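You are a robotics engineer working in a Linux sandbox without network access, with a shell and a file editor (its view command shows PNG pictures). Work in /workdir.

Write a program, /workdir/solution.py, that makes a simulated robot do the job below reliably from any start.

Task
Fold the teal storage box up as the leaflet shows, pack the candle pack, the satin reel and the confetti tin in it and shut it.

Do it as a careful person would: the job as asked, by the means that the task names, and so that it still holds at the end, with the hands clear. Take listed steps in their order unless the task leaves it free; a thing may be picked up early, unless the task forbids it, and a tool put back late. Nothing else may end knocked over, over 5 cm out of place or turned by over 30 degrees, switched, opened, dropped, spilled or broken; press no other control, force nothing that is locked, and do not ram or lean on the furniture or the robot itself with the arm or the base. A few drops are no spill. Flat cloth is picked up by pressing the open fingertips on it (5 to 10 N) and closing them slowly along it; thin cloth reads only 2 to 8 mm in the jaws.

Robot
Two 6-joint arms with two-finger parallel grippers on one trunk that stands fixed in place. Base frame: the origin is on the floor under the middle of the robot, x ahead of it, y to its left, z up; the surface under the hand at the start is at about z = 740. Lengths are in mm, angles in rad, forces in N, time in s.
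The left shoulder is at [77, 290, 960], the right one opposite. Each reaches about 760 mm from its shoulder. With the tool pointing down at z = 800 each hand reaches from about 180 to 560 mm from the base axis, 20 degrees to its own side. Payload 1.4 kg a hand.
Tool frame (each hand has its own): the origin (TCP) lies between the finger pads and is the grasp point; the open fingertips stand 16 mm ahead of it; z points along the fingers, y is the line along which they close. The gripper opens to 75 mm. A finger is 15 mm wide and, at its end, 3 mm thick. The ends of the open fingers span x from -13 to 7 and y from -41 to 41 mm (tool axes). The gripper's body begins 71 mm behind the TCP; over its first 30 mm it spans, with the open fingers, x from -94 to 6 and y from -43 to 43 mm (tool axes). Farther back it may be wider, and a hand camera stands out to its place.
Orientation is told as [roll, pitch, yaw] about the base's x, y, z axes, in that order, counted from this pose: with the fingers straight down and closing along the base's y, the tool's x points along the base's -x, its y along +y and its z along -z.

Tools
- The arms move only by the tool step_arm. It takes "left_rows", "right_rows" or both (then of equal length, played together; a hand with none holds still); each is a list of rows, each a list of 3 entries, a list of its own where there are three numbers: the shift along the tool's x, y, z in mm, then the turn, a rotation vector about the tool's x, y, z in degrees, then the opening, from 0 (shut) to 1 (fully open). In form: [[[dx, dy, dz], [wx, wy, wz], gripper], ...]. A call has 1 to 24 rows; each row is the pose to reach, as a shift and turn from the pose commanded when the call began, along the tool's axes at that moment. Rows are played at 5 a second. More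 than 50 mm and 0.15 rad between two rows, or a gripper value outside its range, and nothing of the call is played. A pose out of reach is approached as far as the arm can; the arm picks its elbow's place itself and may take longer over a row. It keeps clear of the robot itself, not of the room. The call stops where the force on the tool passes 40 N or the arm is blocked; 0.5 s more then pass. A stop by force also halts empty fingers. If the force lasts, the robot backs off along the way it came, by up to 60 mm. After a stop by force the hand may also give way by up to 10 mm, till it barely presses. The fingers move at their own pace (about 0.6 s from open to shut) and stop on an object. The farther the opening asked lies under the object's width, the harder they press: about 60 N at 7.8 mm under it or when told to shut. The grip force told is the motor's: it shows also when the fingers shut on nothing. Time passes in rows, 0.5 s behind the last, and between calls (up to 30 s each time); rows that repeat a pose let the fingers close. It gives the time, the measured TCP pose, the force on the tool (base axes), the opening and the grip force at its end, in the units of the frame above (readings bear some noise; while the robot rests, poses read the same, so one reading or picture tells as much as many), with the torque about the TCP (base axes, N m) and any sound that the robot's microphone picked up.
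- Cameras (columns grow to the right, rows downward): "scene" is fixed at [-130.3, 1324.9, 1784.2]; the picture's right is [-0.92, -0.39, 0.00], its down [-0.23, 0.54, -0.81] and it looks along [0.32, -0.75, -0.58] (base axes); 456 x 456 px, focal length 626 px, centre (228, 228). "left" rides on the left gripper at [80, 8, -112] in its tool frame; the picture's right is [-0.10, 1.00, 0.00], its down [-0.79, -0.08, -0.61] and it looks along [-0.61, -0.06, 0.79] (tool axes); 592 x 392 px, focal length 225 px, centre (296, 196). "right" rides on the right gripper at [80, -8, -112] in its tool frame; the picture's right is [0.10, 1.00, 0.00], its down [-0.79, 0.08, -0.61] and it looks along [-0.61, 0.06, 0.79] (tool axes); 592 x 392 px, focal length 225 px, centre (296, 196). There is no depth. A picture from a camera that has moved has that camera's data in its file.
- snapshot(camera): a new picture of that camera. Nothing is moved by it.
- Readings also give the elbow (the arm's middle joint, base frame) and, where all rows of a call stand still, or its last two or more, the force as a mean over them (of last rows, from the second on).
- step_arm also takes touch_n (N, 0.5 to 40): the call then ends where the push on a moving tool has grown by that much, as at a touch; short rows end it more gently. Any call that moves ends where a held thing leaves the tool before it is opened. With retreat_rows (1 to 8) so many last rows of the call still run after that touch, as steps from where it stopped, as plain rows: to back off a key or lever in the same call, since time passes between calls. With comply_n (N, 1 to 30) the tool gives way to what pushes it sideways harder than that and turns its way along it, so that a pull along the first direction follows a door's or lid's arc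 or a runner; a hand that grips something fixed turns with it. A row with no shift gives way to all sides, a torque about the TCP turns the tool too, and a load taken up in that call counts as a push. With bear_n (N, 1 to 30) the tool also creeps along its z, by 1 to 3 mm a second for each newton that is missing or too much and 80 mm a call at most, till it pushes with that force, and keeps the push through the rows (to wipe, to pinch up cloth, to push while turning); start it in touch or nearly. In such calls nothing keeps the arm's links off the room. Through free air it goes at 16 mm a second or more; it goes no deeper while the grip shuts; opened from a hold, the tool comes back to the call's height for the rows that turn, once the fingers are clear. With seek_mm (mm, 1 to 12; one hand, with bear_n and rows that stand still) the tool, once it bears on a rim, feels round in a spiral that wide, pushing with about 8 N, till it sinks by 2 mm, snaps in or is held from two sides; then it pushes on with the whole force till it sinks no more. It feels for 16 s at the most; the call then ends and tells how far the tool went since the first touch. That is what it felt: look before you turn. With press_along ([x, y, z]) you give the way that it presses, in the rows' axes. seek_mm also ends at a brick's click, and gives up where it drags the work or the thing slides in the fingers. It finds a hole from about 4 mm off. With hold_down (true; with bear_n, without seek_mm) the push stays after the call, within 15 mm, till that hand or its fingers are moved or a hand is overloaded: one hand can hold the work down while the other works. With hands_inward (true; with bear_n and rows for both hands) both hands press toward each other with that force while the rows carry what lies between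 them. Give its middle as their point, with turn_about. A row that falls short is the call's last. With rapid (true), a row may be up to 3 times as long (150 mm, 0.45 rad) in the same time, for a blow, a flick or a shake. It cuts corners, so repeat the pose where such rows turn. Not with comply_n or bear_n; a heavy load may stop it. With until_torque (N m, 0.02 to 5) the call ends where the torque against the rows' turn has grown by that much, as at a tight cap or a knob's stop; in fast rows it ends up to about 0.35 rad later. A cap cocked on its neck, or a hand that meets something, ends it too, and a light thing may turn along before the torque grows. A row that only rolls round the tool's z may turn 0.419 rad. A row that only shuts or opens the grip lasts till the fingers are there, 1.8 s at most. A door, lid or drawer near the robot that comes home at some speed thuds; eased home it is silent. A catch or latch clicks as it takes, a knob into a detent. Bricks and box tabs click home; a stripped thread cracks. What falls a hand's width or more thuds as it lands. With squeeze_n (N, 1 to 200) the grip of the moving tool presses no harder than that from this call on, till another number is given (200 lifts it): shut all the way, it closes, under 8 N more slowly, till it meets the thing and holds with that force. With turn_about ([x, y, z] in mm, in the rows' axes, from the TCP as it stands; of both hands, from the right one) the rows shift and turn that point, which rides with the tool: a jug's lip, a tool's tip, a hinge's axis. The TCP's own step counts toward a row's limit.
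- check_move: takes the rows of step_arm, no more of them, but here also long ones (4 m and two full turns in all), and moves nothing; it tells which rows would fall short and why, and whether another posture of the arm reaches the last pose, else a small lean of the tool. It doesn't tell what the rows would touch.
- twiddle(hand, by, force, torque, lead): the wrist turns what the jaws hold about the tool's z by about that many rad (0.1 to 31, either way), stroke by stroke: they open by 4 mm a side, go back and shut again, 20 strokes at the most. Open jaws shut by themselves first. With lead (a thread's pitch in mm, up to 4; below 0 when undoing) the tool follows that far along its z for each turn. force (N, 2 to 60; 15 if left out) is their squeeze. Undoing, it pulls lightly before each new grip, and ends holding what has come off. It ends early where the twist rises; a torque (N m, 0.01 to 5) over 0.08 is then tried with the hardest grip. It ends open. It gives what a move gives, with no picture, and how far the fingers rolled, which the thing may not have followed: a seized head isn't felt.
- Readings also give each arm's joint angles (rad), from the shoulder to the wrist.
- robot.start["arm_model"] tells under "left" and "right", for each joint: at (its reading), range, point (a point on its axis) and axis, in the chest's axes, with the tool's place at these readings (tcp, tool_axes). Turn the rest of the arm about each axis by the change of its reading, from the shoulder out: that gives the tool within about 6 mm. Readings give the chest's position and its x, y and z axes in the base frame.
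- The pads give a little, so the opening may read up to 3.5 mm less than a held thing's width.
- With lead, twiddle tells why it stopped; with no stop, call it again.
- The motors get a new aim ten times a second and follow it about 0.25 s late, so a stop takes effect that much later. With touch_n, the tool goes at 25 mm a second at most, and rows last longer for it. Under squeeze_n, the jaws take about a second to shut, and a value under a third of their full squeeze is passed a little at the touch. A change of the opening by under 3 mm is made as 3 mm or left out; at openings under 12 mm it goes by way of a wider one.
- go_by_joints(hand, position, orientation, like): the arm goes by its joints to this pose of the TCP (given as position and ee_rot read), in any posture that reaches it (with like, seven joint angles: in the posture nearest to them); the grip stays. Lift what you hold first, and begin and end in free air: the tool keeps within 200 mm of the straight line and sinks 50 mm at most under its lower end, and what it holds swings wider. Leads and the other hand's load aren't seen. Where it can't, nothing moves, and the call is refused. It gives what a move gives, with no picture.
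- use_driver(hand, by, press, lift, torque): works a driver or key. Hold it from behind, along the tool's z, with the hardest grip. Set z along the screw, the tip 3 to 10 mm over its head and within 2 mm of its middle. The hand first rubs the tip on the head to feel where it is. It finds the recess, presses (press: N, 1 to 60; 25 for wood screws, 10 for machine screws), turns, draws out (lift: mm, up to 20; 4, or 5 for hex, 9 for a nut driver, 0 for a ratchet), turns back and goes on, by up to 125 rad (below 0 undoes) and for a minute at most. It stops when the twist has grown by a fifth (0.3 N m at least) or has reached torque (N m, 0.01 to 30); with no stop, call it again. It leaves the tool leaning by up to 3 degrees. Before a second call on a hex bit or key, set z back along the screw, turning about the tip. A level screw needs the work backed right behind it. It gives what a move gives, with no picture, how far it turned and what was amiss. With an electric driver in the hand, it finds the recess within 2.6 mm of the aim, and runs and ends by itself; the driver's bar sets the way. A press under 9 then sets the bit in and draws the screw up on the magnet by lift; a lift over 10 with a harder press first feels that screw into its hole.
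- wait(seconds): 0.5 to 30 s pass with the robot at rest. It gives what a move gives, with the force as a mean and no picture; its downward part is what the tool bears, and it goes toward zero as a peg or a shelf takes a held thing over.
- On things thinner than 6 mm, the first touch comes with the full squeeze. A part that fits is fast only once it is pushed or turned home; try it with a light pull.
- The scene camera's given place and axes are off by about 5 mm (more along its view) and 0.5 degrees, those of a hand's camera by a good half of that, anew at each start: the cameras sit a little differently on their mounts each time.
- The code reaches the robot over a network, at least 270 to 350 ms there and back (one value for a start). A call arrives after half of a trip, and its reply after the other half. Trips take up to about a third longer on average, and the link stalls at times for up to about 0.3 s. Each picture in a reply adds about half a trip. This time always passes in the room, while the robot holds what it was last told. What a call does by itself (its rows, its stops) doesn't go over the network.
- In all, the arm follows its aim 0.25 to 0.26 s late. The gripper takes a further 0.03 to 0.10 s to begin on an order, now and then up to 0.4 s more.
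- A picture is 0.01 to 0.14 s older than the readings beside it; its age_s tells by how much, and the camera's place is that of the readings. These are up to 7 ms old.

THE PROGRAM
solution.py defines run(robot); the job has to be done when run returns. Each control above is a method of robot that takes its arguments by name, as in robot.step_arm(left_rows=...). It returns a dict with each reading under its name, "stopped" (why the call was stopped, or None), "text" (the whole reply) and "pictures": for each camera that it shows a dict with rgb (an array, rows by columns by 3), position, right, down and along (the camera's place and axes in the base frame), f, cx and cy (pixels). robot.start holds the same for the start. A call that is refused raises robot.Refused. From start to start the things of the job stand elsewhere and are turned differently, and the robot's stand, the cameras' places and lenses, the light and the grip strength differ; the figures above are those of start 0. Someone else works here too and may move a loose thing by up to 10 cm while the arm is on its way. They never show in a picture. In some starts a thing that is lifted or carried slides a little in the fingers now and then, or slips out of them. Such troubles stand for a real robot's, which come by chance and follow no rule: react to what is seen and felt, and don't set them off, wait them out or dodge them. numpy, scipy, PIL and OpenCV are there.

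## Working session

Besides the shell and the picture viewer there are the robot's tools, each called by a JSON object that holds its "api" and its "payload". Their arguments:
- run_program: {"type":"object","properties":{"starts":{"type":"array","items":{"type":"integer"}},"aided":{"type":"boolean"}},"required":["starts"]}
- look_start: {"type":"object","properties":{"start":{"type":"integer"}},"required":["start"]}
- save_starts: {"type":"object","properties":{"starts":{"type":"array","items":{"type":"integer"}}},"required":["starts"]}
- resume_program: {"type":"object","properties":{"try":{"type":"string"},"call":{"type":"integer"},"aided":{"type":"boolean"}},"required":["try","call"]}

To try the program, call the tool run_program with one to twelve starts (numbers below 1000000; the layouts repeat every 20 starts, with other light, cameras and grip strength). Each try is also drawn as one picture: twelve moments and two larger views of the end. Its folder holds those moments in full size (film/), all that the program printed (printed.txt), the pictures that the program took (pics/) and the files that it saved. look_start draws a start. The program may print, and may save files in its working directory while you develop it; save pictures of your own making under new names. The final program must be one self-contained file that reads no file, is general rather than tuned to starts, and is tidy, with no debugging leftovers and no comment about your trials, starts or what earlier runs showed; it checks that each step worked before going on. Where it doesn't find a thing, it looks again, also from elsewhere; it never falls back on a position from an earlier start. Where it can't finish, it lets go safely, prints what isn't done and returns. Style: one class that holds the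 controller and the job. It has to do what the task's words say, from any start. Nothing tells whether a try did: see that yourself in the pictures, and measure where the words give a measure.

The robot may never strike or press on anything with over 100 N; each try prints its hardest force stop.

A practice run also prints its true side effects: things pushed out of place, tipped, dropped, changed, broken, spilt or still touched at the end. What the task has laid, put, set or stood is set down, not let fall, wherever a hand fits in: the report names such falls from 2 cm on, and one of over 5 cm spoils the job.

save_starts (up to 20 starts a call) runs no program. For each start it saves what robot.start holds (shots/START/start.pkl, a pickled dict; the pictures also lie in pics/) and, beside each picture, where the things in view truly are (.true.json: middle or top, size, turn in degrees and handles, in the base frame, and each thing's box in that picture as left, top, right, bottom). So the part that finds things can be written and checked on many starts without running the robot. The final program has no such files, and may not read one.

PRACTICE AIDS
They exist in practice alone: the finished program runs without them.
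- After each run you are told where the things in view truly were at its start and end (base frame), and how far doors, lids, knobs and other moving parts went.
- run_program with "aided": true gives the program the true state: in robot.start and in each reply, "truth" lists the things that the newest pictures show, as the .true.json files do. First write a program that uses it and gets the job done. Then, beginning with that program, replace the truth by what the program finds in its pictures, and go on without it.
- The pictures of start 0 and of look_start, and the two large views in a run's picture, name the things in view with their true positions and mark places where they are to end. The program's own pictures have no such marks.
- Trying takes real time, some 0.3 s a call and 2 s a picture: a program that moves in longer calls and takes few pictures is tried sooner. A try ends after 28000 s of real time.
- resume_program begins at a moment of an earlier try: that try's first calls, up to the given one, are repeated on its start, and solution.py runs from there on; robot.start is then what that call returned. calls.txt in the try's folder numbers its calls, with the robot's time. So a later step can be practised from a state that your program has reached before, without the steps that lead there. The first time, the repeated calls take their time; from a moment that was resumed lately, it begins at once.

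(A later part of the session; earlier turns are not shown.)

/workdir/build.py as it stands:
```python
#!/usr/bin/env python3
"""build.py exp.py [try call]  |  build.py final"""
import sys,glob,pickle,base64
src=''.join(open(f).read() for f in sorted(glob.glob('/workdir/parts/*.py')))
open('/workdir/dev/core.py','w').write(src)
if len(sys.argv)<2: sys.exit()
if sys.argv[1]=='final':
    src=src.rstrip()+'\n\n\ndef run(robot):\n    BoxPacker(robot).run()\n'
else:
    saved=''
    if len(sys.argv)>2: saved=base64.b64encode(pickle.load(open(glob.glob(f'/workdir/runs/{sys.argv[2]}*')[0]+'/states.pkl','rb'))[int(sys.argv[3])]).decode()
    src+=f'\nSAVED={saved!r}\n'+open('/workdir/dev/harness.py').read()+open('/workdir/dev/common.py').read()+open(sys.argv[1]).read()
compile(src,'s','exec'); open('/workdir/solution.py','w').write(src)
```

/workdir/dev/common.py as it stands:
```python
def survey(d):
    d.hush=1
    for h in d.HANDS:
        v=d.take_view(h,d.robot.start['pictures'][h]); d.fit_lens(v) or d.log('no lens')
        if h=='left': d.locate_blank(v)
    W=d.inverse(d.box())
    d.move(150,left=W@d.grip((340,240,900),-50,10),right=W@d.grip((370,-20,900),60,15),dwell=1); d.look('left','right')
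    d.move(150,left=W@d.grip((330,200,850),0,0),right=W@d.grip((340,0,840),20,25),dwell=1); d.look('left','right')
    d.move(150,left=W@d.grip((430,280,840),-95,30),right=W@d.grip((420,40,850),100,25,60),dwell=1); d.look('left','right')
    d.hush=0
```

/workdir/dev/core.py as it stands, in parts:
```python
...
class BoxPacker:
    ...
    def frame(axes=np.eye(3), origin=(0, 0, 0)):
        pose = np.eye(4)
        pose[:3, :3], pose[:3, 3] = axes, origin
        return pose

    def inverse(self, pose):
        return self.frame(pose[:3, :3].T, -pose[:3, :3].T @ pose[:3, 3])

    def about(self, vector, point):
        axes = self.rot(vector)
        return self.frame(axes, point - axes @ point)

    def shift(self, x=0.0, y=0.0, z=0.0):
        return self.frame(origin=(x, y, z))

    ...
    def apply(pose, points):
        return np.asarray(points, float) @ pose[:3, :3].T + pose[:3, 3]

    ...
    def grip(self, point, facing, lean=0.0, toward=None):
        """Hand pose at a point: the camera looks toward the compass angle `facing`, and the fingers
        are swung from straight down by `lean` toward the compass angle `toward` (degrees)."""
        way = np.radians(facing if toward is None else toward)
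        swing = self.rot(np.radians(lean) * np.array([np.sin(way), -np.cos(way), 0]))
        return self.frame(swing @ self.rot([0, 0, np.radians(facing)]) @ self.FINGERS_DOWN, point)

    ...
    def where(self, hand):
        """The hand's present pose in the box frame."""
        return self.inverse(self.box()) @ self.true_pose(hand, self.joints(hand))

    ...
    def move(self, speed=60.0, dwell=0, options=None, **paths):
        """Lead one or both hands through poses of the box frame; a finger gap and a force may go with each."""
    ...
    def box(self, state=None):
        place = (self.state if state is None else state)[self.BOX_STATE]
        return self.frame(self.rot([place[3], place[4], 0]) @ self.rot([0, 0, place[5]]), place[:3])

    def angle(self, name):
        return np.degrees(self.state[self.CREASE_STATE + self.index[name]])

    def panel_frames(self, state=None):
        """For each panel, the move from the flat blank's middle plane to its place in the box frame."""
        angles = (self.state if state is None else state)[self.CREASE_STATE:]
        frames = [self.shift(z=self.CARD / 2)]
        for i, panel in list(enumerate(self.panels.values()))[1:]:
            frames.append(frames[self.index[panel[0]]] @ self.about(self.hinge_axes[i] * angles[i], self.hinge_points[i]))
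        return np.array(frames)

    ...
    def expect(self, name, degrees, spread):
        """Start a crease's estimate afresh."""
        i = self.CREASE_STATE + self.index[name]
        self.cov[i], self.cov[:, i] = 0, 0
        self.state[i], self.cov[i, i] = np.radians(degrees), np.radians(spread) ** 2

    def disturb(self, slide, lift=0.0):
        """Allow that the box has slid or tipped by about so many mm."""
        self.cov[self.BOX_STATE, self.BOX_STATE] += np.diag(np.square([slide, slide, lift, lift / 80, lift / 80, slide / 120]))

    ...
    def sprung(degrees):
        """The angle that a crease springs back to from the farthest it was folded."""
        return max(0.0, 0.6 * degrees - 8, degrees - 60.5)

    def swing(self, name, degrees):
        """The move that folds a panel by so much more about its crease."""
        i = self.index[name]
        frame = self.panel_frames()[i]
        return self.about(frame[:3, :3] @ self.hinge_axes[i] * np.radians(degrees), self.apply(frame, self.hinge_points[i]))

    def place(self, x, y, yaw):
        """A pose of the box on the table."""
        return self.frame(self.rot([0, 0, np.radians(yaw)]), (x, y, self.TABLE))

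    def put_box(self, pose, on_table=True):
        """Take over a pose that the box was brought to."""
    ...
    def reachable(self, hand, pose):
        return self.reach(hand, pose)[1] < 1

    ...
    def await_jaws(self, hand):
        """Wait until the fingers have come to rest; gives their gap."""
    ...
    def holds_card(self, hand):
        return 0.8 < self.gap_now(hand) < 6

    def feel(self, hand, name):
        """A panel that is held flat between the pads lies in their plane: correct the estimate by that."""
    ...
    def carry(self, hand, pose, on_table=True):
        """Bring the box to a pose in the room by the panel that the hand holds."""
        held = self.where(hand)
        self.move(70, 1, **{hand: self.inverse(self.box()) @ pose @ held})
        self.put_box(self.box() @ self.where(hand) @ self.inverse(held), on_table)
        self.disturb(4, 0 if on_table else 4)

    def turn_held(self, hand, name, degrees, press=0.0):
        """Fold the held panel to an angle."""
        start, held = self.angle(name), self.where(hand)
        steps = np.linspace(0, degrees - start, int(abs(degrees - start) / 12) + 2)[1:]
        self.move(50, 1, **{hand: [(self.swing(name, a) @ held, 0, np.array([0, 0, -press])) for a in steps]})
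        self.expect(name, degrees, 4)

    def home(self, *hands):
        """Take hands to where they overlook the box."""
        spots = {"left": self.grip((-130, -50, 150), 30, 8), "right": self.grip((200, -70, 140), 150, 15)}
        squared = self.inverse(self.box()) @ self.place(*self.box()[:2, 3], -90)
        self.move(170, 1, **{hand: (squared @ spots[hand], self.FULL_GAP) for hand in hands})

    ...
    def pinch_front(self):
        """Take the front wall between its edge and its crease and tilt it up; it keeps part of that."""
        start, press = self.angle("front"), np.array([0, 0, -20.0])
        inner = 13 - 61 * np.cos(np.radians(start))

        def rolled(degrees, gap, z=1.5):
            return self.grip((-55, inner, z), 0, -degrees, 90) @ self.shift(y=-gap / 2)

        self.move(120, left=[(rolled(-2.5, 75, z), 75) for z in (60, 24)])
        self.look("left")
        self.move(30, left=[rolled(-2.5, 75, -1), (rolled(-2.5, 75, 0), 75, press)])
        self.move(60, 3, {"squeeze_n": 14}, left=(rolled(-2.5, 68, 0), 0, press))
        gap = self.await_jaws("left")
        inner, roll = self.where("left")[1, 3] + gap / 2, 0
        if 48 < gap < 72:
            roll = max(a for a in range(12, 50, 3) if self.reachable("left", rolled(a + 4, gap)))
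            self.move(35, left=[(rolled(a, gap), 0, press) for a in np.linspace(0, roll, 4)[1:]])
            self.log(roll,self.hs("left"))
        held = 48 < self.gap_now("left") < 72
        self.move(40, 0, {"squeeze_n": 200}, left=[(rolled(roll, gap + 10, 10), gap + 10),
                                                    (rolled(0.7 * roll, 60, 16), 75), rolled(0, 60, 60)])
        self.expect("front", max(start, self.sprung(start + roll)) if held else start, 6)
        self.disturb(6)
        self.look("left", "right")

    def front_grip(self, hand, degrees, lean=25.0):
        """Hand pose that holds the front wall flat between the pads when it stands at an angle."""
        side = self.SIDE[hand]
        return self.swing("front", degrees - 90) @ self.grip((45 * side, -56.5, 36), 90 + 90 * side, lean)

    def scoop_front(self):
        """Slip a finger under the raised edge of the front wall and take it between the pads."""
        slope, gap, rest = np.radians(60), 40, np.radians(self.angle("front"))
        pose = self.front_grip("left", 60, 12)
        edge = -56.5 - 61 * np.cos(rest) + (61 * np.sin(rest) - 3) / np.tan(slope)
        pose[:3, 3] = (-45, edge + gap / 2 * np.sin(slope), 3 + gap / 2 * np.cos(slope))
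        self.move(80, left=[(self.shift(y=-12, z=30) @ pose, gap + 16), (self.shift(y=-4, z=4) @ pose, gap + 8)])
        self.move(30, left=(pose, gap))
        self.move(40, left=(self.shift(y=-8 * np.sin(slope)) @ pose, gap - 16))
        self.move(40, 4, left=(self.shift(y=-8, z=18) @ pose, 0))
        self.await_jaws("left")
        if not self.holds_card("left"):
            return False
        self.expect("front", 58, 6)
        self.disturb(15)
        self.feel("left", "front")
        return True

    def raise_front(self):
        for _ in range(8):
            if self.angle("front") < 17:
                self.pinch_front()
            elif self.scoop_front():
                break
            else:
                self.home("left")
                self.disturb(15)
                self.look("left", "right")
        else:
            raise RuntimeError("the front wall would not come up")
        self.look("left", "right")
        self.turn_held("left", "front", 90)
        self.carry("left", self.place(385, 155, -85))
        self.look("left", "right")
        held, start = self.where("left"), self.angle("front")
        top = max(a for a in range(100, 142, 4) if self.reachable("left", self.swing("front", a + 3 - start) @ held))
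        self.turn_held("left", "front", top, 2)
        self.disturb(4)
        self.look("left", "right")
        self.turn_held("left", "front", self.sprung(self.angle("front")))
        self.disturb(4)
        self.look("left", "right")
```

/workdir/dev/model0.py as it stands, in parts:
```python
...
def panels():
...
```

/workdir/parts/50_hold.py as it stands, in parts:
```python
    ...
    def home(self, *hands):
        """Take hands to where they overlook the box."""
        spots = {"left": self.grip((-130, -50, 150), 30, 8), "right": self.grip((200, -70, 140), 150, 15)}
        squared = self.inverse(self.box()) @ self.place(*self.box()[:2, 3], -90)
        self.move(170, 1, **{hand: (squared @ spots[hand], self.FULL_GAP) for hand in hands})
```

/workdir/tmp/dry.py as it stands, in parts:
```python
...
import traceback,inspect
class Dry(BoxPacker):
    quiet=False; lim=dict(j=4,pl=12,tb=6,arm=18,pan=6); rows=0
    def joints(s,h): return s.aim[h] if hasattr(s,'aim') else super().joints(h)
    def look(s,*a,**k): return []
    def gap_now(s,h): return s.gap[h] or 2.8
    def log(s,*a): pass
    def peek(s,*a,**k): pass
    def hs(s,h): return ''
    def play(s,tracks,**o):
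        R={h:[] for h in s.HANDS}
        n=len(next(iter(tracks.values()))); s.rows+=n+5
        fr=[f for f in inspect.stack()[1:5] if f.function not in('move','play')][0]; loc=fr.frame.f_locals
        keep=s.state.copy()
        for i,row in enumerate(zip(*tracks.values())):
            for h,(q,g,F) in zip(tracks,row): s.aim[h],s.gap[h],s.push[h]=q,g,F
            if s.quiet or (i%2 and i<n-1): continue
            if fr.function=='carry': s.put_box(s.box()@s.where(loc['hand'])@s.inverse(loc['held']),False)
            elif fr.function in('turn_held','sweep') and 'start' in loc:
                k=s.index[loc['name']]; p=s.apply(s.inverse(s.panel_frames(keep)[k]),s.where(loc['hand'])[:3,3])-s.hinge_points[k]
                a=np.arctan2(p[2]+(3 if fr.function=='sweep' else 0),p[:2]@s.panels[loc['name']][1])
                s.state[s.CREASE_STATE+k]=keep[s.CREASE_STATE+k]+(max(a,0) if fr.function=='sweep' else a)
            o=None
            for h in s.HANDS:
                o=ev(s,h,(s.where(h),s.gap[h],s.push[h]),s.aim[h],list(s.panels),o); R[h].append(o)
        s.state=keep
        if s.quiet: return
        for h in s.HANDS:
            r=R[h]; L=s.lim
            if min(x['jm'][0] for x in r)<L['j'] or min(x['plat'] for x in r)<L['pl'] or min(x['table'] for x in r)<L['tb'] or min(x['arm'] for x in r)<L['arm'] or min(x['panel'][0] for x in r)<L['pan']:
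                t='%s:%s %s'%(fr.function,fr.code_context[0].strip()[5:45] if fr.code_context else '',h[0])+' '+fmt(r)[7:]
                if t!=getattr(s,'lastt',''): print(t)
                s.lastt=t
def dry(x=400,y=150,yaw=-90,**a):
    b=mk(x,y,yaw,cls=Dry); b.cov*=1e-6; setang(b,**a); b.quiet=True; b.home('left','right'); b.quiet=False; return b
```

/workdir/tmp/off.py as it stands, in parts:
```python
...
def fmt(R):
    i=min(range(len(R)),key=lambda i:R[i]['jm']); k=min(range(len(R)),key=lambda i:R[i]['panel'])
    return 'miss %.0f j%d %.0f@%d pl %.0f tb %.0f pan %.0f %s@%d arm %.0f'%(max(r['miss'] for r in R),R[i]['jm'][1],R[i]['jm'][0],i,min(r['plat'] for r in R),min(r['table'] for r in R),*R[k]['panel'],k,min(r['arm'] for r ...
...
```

```bash
cd /workdir && cat > parts/60_walls.py <<'E'

    # ------------------------------------------------------------------ front and back wall

    def pinch_front(self):
        """Take the front wall between its edge and its crease and tilt it up; it keeps part of that."""
        start = self.angle("front")
        tilt, press, squeeze = (-2.5, np.array([0, 0, -20.0]), 14) if start < 4 else (0, np.array([0, 0, -11.0]), 8)
        inner = 13 - 61 * np.cos(np.radians(start))

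        def rolled(degrees, gap, z=1.5):
            return self.grip((-55, inner, z), 0, -degrees, 90) @ self.shift(y=-gap / 2)

        self.move(120, left=[(rolled(tilt, 75, z), 75) for z in (60, 24)])
        self.look("left")
        self.move(30, left=[rolled(tilt, 75, -1), (rolled(tilt, 75, 0), 75, press)])
        self.move(60, 3, {"squeeze_n": squeeze}, left=(rolled(tilt, 68, 0), 0, press))
        gap = self.await_jaws("left")
        inner, roll = self.where("left")[1, 3] + gap / 2, 0
        if gap > 48:
            roll = max(a for a in range(12, 50, 3) if self.reachable("left", rolled(a + 4, gap)))
            self.move(45, left=[(rolled(a, gap), 0, press) for a in np.linspace(0, roll, 4)[1:]])
            self.log(roll,self.hs("left"))
        held = self.gap_now("left") > 40
        self.move(50, 0, {"squeeze_n": 200}, left=[(rolled(roll, gap + 10, 10), gap + 10),
                                                    (rolled(0.7 * roll, 60, 16), 75), rolled(0, 60, 60)])
        self.expect("front", max(start, self.sprung(start + roll)) if held else start, 6)
        self.disturb(6)
        self.look("left", "right")

    def front_grip(self, hand, degrees, lean=25.0, x=45.0, height=35.0):
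        """Hand pose that holds the front wall flat between the pads when it stands at an angle."""
        side = self.SIDE[hand]
        return self.swing("front", degrees - 90) @ self.grip((x * side, -56.5, 1.4 + height), 90 + 90 * side, lean)

    def scoop_front(self):
        """Slip a finger under the raised edge of the front wall and take it between the pads."""
        slope, rest = np.radians(58), np.radians(self.angle("front"))
        depth = 61 * np.sin(rest) / np.sin(slope)
        x = 45 if abs(np.degrees(self.state[self.BOX_STATE][5]) + 92) < 16 else -45
        held = self.front_grip("left", 58, 8, x, 61 - depth)
        under = self.frame(held[:3, :3], (-x, -56.5 - 61 * np.cos(rest) + depth * np.cos(slope), 0.5))

        def around(gap, y=0, z=0):
            return self.shift(0, y, z) @ under @ self.shift(y=gap / 2), gap

        self.move(80, left=[around(56, -20, 35), around(44, -12, 4)])
        self.move(30, left=[around(40, -6), around(36), around(24)])
        self.move(45, 3, left=(held, 0))
        return self.grasped("left", "front", 56)

    def grasped(self, hand, name, degrees):
        """Whether the shut fingers hold a panel; if so, they tell where it stands."""
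        self.await_jaws(hand)
        if not self.holds_card(hand):
            return False
        self.expect(name, degrees, 6)
        self.disturb(10)
        self.feel(hand, name)
        return True

    def raise_front(self):
        for _ in range(8):
            if self.angle("front") < 10:
                self.pinch_front()
            elif self.scoop_front():
                break
            else:
                self.home("left")
                self.disturb(15)
                self.look("left", "right")
        else:
            raise RuntimeError("the front wall would not come up")
        self.look("left", "right")
        self.turn_held("left", "front", 90)
        self.carry("left", self.place(390, 155, -90))
        self.home("right")
        self.look("left", "right")
        held, start = self.where("left"), self.angle("front")
        top = max(a for a in range(100, 130, 4) if self.reachable("left", self.swing("front", a + 3 - start) @ held))
        self.turn_held("left", "front", top, 2)
        self.turn_held("left", "front", self.sprung(top - 5))
        self.disturb(6)
        self.feel("left", "front")
        self.look("left", "right")

    def ear_grip(self, wall, degrees):
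        """Pose of the right hand on the flat right ear of a wall that stands at an angle."""
        return self.swing(wall, degrees - 90) @ self.grip((124, self.hinge_points[self.index[wall], 1], 30), 180, 49)

    def raise_back(self):
        flat = self.place(385, 155, -95)
        self.carry("left", flat @ self.about([np.radians(22), 0, 0], np.array([0, -56.5, 0])) @ self.shift(z=3), False)
        pose = self.ear_grip("back", 30)
        pose[:3, 3] = self.ear_grip("back", 8)[:3, 3]
        self.move(120, 1, right=[(self.shift(z=60) @ pose @ self.shift(z=-60), 66), self.shift(x=45) @ pose])
        self.look("left", "right")
        self.move(60, right=pose)
        self.move(40, 3, right=(self.ear_grip("back", 30), 0))
        self.grasped("right", "back", 28)
        self.look("left", "right")
        self.let_go("left")
        self.home("left")
        held = self.swing("back", 70 - self.angle("back")) @ self.where("right")
        self.move(50, right=self.inverse(self.box()) @ flat @ held)
        self.put_box(self.box() @ self.where("right") @ self.inverse(held))
        self.grasped("right", "back", 70)
        self.look("left", "right")
        self.overfold("back")

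    def let_go(self, hand, gap=40.0, back=45.0):
        pose = self.where(hand)
        self.move(80, **{hand: [(pose, gap), pose, pose @ self.shift(z=-back)]})

    def overfold(self, wall):
        self.move(150, left=self.grip((-250, -60, 170), 30, 0))
        self.turn_held("right", wall, 146, 4)
        self.disturb(6)
        self.look("left", "right")
        self.turn_held("right", wall, 80)
        self.let_go("right")
        self.disturb(6)
        self.look("left", "right")
E
cat > tmp/d1.py <<'E'
from dry import *
for x,y,yaw in((378,137,-60),(377,166,-67),(379,145,-77),(423,131,-117),(406,146,-119),(395,164,-107)):
    print('---',x,y,yaw); b=dry(x,y,yaw)
    b.raise_front()
print(b.angle('front'))
b.raise_back()
E
./build.py; cd tmp; python3 d1.py
```

```text
--- 378 137 -60
pinch_front:move(120, left=[(rolled(tilt, 75, z), 75 r j4 44@0 pl 106 tb 182 pan 99 base/tip@0 arm 18
pinch_front:move(30, left=[rolled(tilt, 75, -1), (ro r j4 44@0 pl 106 tb 182 pan 99 base/tip@0 arm 15
pinch_front:move(60, 3, {"squeeze_n": squeeze}, left r j4 44@0 pl 106 tb 182 pan 99 base/tip@0 arm 16
pinch_front:move(50, 0, {"squeeze_n": 200}, left=[(r r j4 44@0 pl 106 tb 182 pan 99 base/tip@0 arm -2
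pinch_front:move(120, left=[(rolled(tilt, 75, z), 75 r j4 44@0 pl 106 tb 182 pan 99 base/tip@0 arm 11
pinch_front:move(30, left=[rolled(tilt, 75, -1), (ro r j4 44@0 pl 106 tb 182 pan 99 base/tip@0 arm 15
pinch_front:move(60, 3, {"squeeze_n": squeeze}, left r j4 44@0 pl 106 tb 182 pan 99 base/tip@0 arm 16
pinch_front:move(50, 0, {"squeeze_n": 200}, left=[(r r j4 44@0 pl 106 tb 182 pan 99 base/tip@0 arm -2
pinch_front:move(120, left=[(rolled(tilt, 75, z), 75 r j4 44@0 pl 106 tb 182 pan 99 base/tip@0 arm 11
pinch_front:move(30, left=[rolled(tilt, 75, -1), (ro r j4 44@0 pl 106 tb 182 pan 99 base/tip@0 arm 15
pinch_front:move(60, 3, {"squeeze_n": squeeze}, left r j4 44@0 pl 106 tb 182 pan 99 base/tip@0 arm 16
pinch_front:move(50, 0, {"squeeze_n": 200}, left=[(r r j4 44@0 pl 106 tb 182 pan 99 base/tip@0 arm -2
pinch_front:move(120, left=[(rolled(tilt, 75, z), 75 r j4 44@0 pl 106 tb 182 pan 99 base/tip@0 arm 11
pinch_front:move(30, left=[rolled(tilt, 75, -1), (ro r j4 44@0 pl 106 tb 182 pan 99 base/tip@0 arm 15
pinch_front:move(60, 3, {"squeeze_n": squeeze}, left r j4 44@0 pl 106 tb 182 pan 99 base/tip@0 arm 16
pinch_front:move(50, 0, {"squeeze_n": 200}, left=[(r r j4 44@0 pl 106 tb 182 pan 99 base/tip@0 arm -2
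pinch_front:move(120, left=[(rolled(tilt, 75, z), 75 r j4 44@0 pl 106 tb 182 pan 99 base/tip@0 arm 11
pinch_front:move(30, left=[rolled(tilt, 75, -1), (ro r j4 44@0 pl 106 tb 182 pan 99 base/tip@0 arm 15
pinch_front:move(60, 3, {"squeeze_n": squeeze}, left r j4 44@0 pl 106 tb 182 pan 99 base/tip@0 arm 16
pinch_front:move(50, 0, {"squeeze_n": 200}, left=[(r r j4 44@0 pl 106 tb 182 pan 99 base/tip@0 arm -2
pinch_front:move(120, left=[(rolled(tilt, 75, z), 75 r j4 44@0 pl 106 tb 182 pan 99 base/tip@0 arm 11
pinch_front:move(30, left=[rolled(tilt, 75, -1), (ro r j4 44@0 pl 106 tb 182 pan 99 base/tip@0 arm 15
pinch_front:move(60, 3, {"squeeze_n": squeeze}, left r j4 44@0 pl 106 tb 182 pan 99 base/tip@0 arm 16
pinch_front:move(50, 0, {"squeeze_n": 200}, left=[(r r j4 44@0 pl 106 tb 182 pan 99 base/tip@0 arm -2
pinch_front:move(120, left=[(rolled(tilt, 75, z), 75 r j4 44@0 pl 106 tb 182 pan 99 base/tip@0 arm 11
pinch_front:move(30, left=[rolled(tilt, 75, -1), (ro r j4 44@0 pl 106 tb 182 pan 99 base/tip@0 arm 15
pinch_front:move(60, 3, {"squeeze_n": squeeze}, left r j4 44@0 pl 106 tb 182 pan 99 base/tip@0 arm 16
pinch_front:move(50, 0, {"squeeze_n": 200}, left=[(r r j4 44@0 pl 106 tb 182 pan 99 base/tip@0 arm -2
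pinch_front:move(120, left=[(rolled(tilt, 75, z), 75 r j4 44@0 pl 106 tb 182 pan 99 base/tip@0 arm 11
pinch_front:move(30, left=[rolled(tilt, 75, -1), (ro r j4 44@0 pl 106 tb 182 pan 99 base/tip@0 arm 15
pinch_front:move(60, 3, {"squeeze_n": squeeze}, left r j4 44@0 pl 106 tb 182 pan 99 base/tip@0 arm 16
pinch_front:move(50, 0, {"squeeze_n": 200}, left=[(r r j4 44@0 pl 106 tb 182 pan 99 base/tip@0 arm -2Traceback (most recent call last):
  File "/workdir/tmp/d1.py", line 4, in <module>
    b.raise_front()
    ~~~~~~~~~~~~~^^
  File "/workdir/dev/core.py", line 745, in raise_front
    raise RuntimeError("the front wall would not come up")
RuntimeError: the front wall would not come up
```

```bash
cd /workdir && python3 - <<'E'
p='tmp/dry.py'; s=open(p).read()
s=s.replace("def gap_now(s,h): return s.gap[h] or 2.8","def gap_now(s,h): return s.gap[h] or (62 if any(f.function=='pinch_front' for f in inspect.stack(0)[:3]) else 2.8)")
s=s.replace("""if t!=getattr(s,'lastt',''): print(t)
                s.lastt=t""","""k=(fr.function,h,fmt(r)[7:])
                if k not in SEEN: print(t)
                SEEN.add(k)""").replace("class Dry","SEEN=set()\nclass Dry").replace("[5:45]","[5:32]")
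open(p,'w').write(s)
E
sed -i 's/self.grip((200, -70, 140), 150, 15)/self.grip((230, -70, 140), 150, 15)/' parts/50_hold.py; ./build.py; cd tmp; python3 d1.py
```

```text
--- 378 137 -60
scoop_front:move(80, left=[around(56, - r j4 45@0 pl 106 tb 182 pan 99 base/tip@0 arm -29
scoop_front:move(30, left=[around(40, - r j4 45@0 pl 106 tb 182 pan 99 base/tip@0 arm -32
scoop_front:move(45, 3, left=(held, 0)) r j4 45@0 pl 106 tb 182 pan 99 base/tip@0 arm -26
pause:play({hand: [(self.aim[hand r j4 45@0 pl 106 tb 182 pan 99 base/tip@0 arm -24
turn_held:move(50, 1, **{hand: [(self r j4 45@0 pl 106 tb 182 pan 98 Rfe/wrist@1 arm -35
turn_held:move(50, 1, **{hand: [(self r j4 44@0 pl 117 tb 182 pan 99 base/tip@0 arm -7
--- 377 166 -67
scoop_front:move(80, left=[around(56, - r j4 44@0 pl 105 tb 182 pan 99 base/tip@0 arm -37
scoop_front:move(30, left=[around(40, - r j4 44@0 pl 105 tb 182 pan 99 base/tip@0 arm -26
pause:play({hand: [(self.aim[hand r j4 44@0 pl 105 tb 182 pan 99 base/tip@0 arm -26
turn_held:move(50, 1, **{hand: [(self r j4 44@0 pl 105 tb 182 pan 99 base/tip@0 arm -17
--- 379 145 -77
scoop_front:move(80, left=[around(56, - l j3 19@4 pl 0 tb 34 pan 29 F/fing@4 arm 99
scoop_front:move(30, left=[around(40, - l j3 19@2 pl 2 tb 30 pan 18 F/fing@1 arm 99
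scoop_front:move(45, 3, left=(held, 0)) l j3 19@0 pl 7 tb 38 pan 22 F/fing@0 arm 99
--- 423 131 -117
turn_held:move(50, 1, **{hand: [(self r j4 44@0 pl 117 tb 182 pan 99 base/tip@0 arm -2
--- 406 146 -119
scoop_front:move(80, left=[around(56, - l j3 8@5 pl 7 tb 34 pan 36 F/fing@5 arm 99
turn_held:move(50, 1, **{hand: [(self r j4 44@0 pl 117 tb 182 pan 99 base/tip@0 arm -4
--- 395 164 -107
63.57606255562507Traceback (most recent call last):
  File "/workdir/tmp/d1.py", line 6, in <module>
    b.raise_back()
    ~~~~~~~~~~~~^^
  File "/workdir/dev/core.py", line 765, in raise_back
    self.carry("left", flat @ self.about([np.radians(22), 0, 0], np.array([0, -56.5, 0])) @ self.shift(z=3), False)
    ~~~~~~~~~~^^^^^^^^^^^^^^^^^^^^^^^^^^^^^^^^^^^^^^^^^^^^^^^^^^^^^^^^^^^^^^^^^^^^^^^^^^^^^^^^^^^^^^^^^^^^^^^^^^^^^
  File "/workdir/dev/core.py", line 658, in carry
    self.move(70, 1, **{hand: self.inverse(self.box()) @ pose @ held})
    ~~~~~~~~~^^^^^^^^^^^^^^^^^^^^^^^^^^^^^^^^^^^^^^^^^^^^^^^^^^^^^^^^^
  File "/workdir/dev/core.py", line 235, in move
    raise RuntimeError(f"the {hand} hand cannot reach {pose[:3, 3].round()}")
RuntimeError: the left hand cannot reach [-53. -90.  32.]
```

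```bash
cd /workdir && python3 - <<'E'
p='parts/60_walls.py'; s=open(p).read()
a=s.index('    def scoop_front'); b=s.index('    def grasped')
s=s[:a]+'''    def scoop(self, hand, name, held, degrees, width):
        """Slip a finger under the raised edge of a panel and shut the hand, which brings the panel to an angle."""
        i = self.index[name]
        frame, turn = self.panel_frames()[i], self.swing(name, degrees - self.angle(name))
        edge = self.apply(frame, self.hinge_points[i] + width * np.r_[self.panels[name][1], 0])
        inward = (turn @ frame)[:3, 2]

        def around(gap, clear, above=0):
            return self.shift(*(edge - self.apply(turn, edge) + inward * (gap / 2 - clear) + (0, 0, above))) @ held, gap

        self.move(120, **{hand: [around(66, 24, 50), around(66, 20, 25)]})
        self.look(hand)
        self.move(40, **{hand: [around(58, 10, 2), around(48, 3), around(36, 1)]})
        self.move(45, 3, **{hand: (held, 0)})
        return self.grasped(hand, name, degrees - 3)

'''+s[b:]
s=s.replace('''            if self.angle("front") < 10:
                self.pinch_front()
            elif self.scoop_front():''','''            depth = 61 * np.sin(np.radians(self.angle("front")))
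            if depth < 11:
                self.pinch_front()
            elif self.scoop("left", "front", self.front_grip("left", 68, 0, 40, 61 - min(depth, 26)), 68, 61):''')
a=s.index('        flat = self.place(385'); b=s.index('        self.let_go("left")')
s=s[:a]+'''        flat = self.place(385, 155, -95)
        self.carry("left", flat @ self.about([np.radians(5), 0, 0], np.array([0, -56.5, 0])) @ self.shift(z=18), False)
        self.look("left", "right")
        self.scoop("right", "back", self.ear_grip("back", 52), 52, 54)
        self.look("left", "right")
'''+s[b:]
s=s.replace('''        self.carry("left", self.place(390, 155, -90))
        self.home("right")''','''        self.carry("left", self.place(385, 155, -90))''')
open(p,'w').write(s)
E
cat > tmp/d1.py <<'E'
from dry import *
for x,y,yaw in((378,137,-60),(377,166,-67),(379,145,-77),(374,166,-97),(423,131,-117),(406,146,-119),(431,136,-61),(395,164,-107)):
    print('---',x,y,yaw); b=dry(x,y,yaw)
    b.raise_front()
print(b.angle('front'))
b.raise_back()
E
./build.py; cd tmp; python3 d1.py 2>&1 | cut -c1-200
```

```text
--- 378 137 -60
scoop:move(120, **{hand: [around( r j4 45@0 pl 106 tb 182 pan 99 base/tip@0 arm -22
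scoop:move(40, **{hand: [around(5 l j3 48@2 pl 11 tb 38 pan 22 F/fing@2 arm 99
scoop:move(40, **{hand: [around(5 r j4 45@0 pl 106 tb 182 pan 99 base/tip@0 arm -12
scoop:move(45, 3, **{hand: (held, r j4 45@0 pl 106 tb 182 pan 99 base/tip@0 arm -18
pause:play({hand: [(self.aim[hand r j4 45@0 pl 106 tb 182 pan 99 base/tip@0 arm -18
turn_held:move(50, 1, **{hand: [(self r j4 45@0 pl 106 tb 182 pan 98 Rfe/wrist@0 arm 3
--- 377 166 -67
scoop:move(120, **{hand: [around( r j4 44@0 pl 105 tb 182 pan 99 base/tip@0 arm -9
scoop:move(40, **{hand: [around(5 r j4 44@0 pl 105 tb 182 pan 99 base/tip@0 arm -6
scoop:move(45, 3, **{hand: (held, r j4 44@0 pl 105 tb 182 pan 99 base/tip@0 arm -5
pause:play({hand: [(self.aim[hand r j4 44@0 pl 105 tb 182 pan 99 base/tip@0 arm -5
turn_held:move(50, 1, **{hand: [(self r j4 44@0 pl 105 tb 182 pan 99 base/tip@0 arm 14
--- 379 145 -77
scoop:move(120, **{hand: [around( r j4 45@0 pl 106 tb 182 pan 99 base/tip@0 arm 17
scoop:move(45, 3, **{hand: (held, r j4 45@0 pl 106 tb 182 pan 99 base/tip@0 arm 16
pause:play({hand: [(self.aim[hand r j4 45@0 pl 106 tb 182 pan 99 base/tip@0 arm 17
--- 374 166 -97
--- 423 131 -117
--- 406 146 -119
--- 431 136 -61
scoop:move(120, **{hand: [around( r j4 42@0 pl 156 tb 182 pan 99 base/tip@0 arm -20
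scoop:move(40, **{hand: [around(5 r j4 42@0 pl 156 tb 182 pan 99 base/tip@0 arm -14
pause:play({hand: [(self.aim[hand r j4 42@0 pl 156 tb 182 pan 99 base/tip@0 arm -14
turn_held:move(50, 1, **{hand: [(self r j4 42@0 pl 156 tb 182 pan 97 Rfe/wrist@0 arm 9
--- 395 164 -107
63.667244082378225
let_go:move(80, **{hand: [(pose, g r j5 32@0 pl 247 tb 47 pan 1 Rw/body@0 arm 180
home:move(170, 1, **{hand: (squa r j5 32@0 pl 247 tb 47 pan 1 Rw/body@0 arm 195
raise_back:move(50, right=self.inverse r j5 34@0 pl 239 tb 25 pan -1 Rw/fing@1 arm 213
pause:play({hand: [(self.aim[hand r j5 39@0 pl 239 tb 25 pan 3 Rw/body@0 arm 213
overfold:move(150, left=self.grip((- r j5 39@0 pl 239 tb 25 pan 1 Rw/body@0 arm 230
turn_held:move(50, 1, **{hand: [(self r j4 14@7 pl 7 tb 4 pan -1 Rfe/body@7 arm 275
turn_held:move(50, 1, **{hand: [(self r j4 18@0 pl 20 tb 7 pan 1 Rw/body@1 arm 275
let_go:move(80, **{hand: [(pose, g r j5 43@3 pl 223 tb 28 pan 1 Rw/body@0 arm 283
```

```bash
cd /workdir && ls . parts dev tmp runs | head -150 && wc -l parts/*.py && cat build.py L show.py
```

```text
.:
L
build.py
dev
parts
pics
runs
shots
show.py
solution.py
start0
tmp

dev:
base0.py
common.py
core.py
e1.py
e2.py
harness.py
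model0.py

parts:
00_head.py
10_geom.py
20_arm.py
30_blank.py
40_see.py
45_lens.py
50_hold.py
60_walls.py

runs:
002_start1
003_start1
004_start2
004_start3
005_start2
006_start2
007_start2
008_start2
009_start2
010_start2
011_start2
012_start2
013_start2
014_start2
015_start2
016_start2
017_start2
018_start2
019_start2
020_start2
021_start2
022_start2
023_start2
024_start2
025_start2
026_start2
027_start2
028_start2
029_start0
030_start0
030_start11
030_start4
031_start0
032_start0
032_start5

tmp:
a.png
b.png
col.pkl
col.py
d1.py
dry.py
fing.py
jj.py
kin1.py
kin2.py
kp.py
mont.py
off.py
plan1.py
pnp1.pkl
pnp1.py
poses.json
r1.py
r2.py
r3.py
st.py
t1.py
t2.py
t3.py
   55 parts/00_head.py
   45 parts/10_geom.py
  157 parts/20_arm.py
  100 parts/30_blank.py
  192 parts/40_see.py
   43 parts/45_lens.py
   81 parts/50_hold.py
  117 parts/60_walls.py
  790 total
#!/usr/bin/env python3
"""build.py exp.py [try call]  |  build.py final"""
import sys,glob,pickle,base64
src=''.join(open(f).read() for f in sorted(glob.glob('/workdir/parts/*.py')))
open('/workdir/dev/core.py','w').write(src)
if len(sys.argv)<2: sys.exit()
if sys.argv[1]=='final':
    src=src.rstrip()+'\n\n\ndef run(robot):\n    BoxPacker(robot).run()\n'
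else:
    saved=''
    if len(sys.argv)>2: saved=base64.b64encode(pickle.load(open(glob.glob(f'/workdir/runs/{sys.argv[2]}*')[0]+'/states.pkl','rb'))[int(sys.argv[3])]).decode()
    src+=f'\nSAVED={saved!r}\n'+open('/workdir/dev/harness.py').read()+open('/workdir/dev/common.py').read()+open(sys.argv[1]).read()
compile(src,'s','exec'); open('/workdir/solution.py','w').write(src)
#!/bin/bash
n=$(basename $(ls -d /workdir/runs/${1}* | tail -1) | cut -d_ -f1); for d in /workdir/runs/${n}_*; do echo $d; cat $d/log.txt; done
#!/usr/bin/env python3
"""show.py run cols scale calls..."""
import sys,glob,cv2
sys.path.insert(0,'/workdir/tmp')
from mont import mont
d=sorted(glob.glob(f'/workdir/runs/{sys.argv[1]}*'))[-1]; ims=[]
for c in sys.argv[4:]:
    i=cv2.imread(f'{d}/v{int(c):03d}.jpg')
    if i.shape[1]>1000: i=i[150:]
    else: i=cv2.resize(i,(634,634))
    cv2.putText(i,c,(5,35),0,1.2,(0,255,255),2); ims.append(i)
mont(ims,int(sys.argv[2]),'/workdir/tmp/a.png',float(sys.argv[3]))
```

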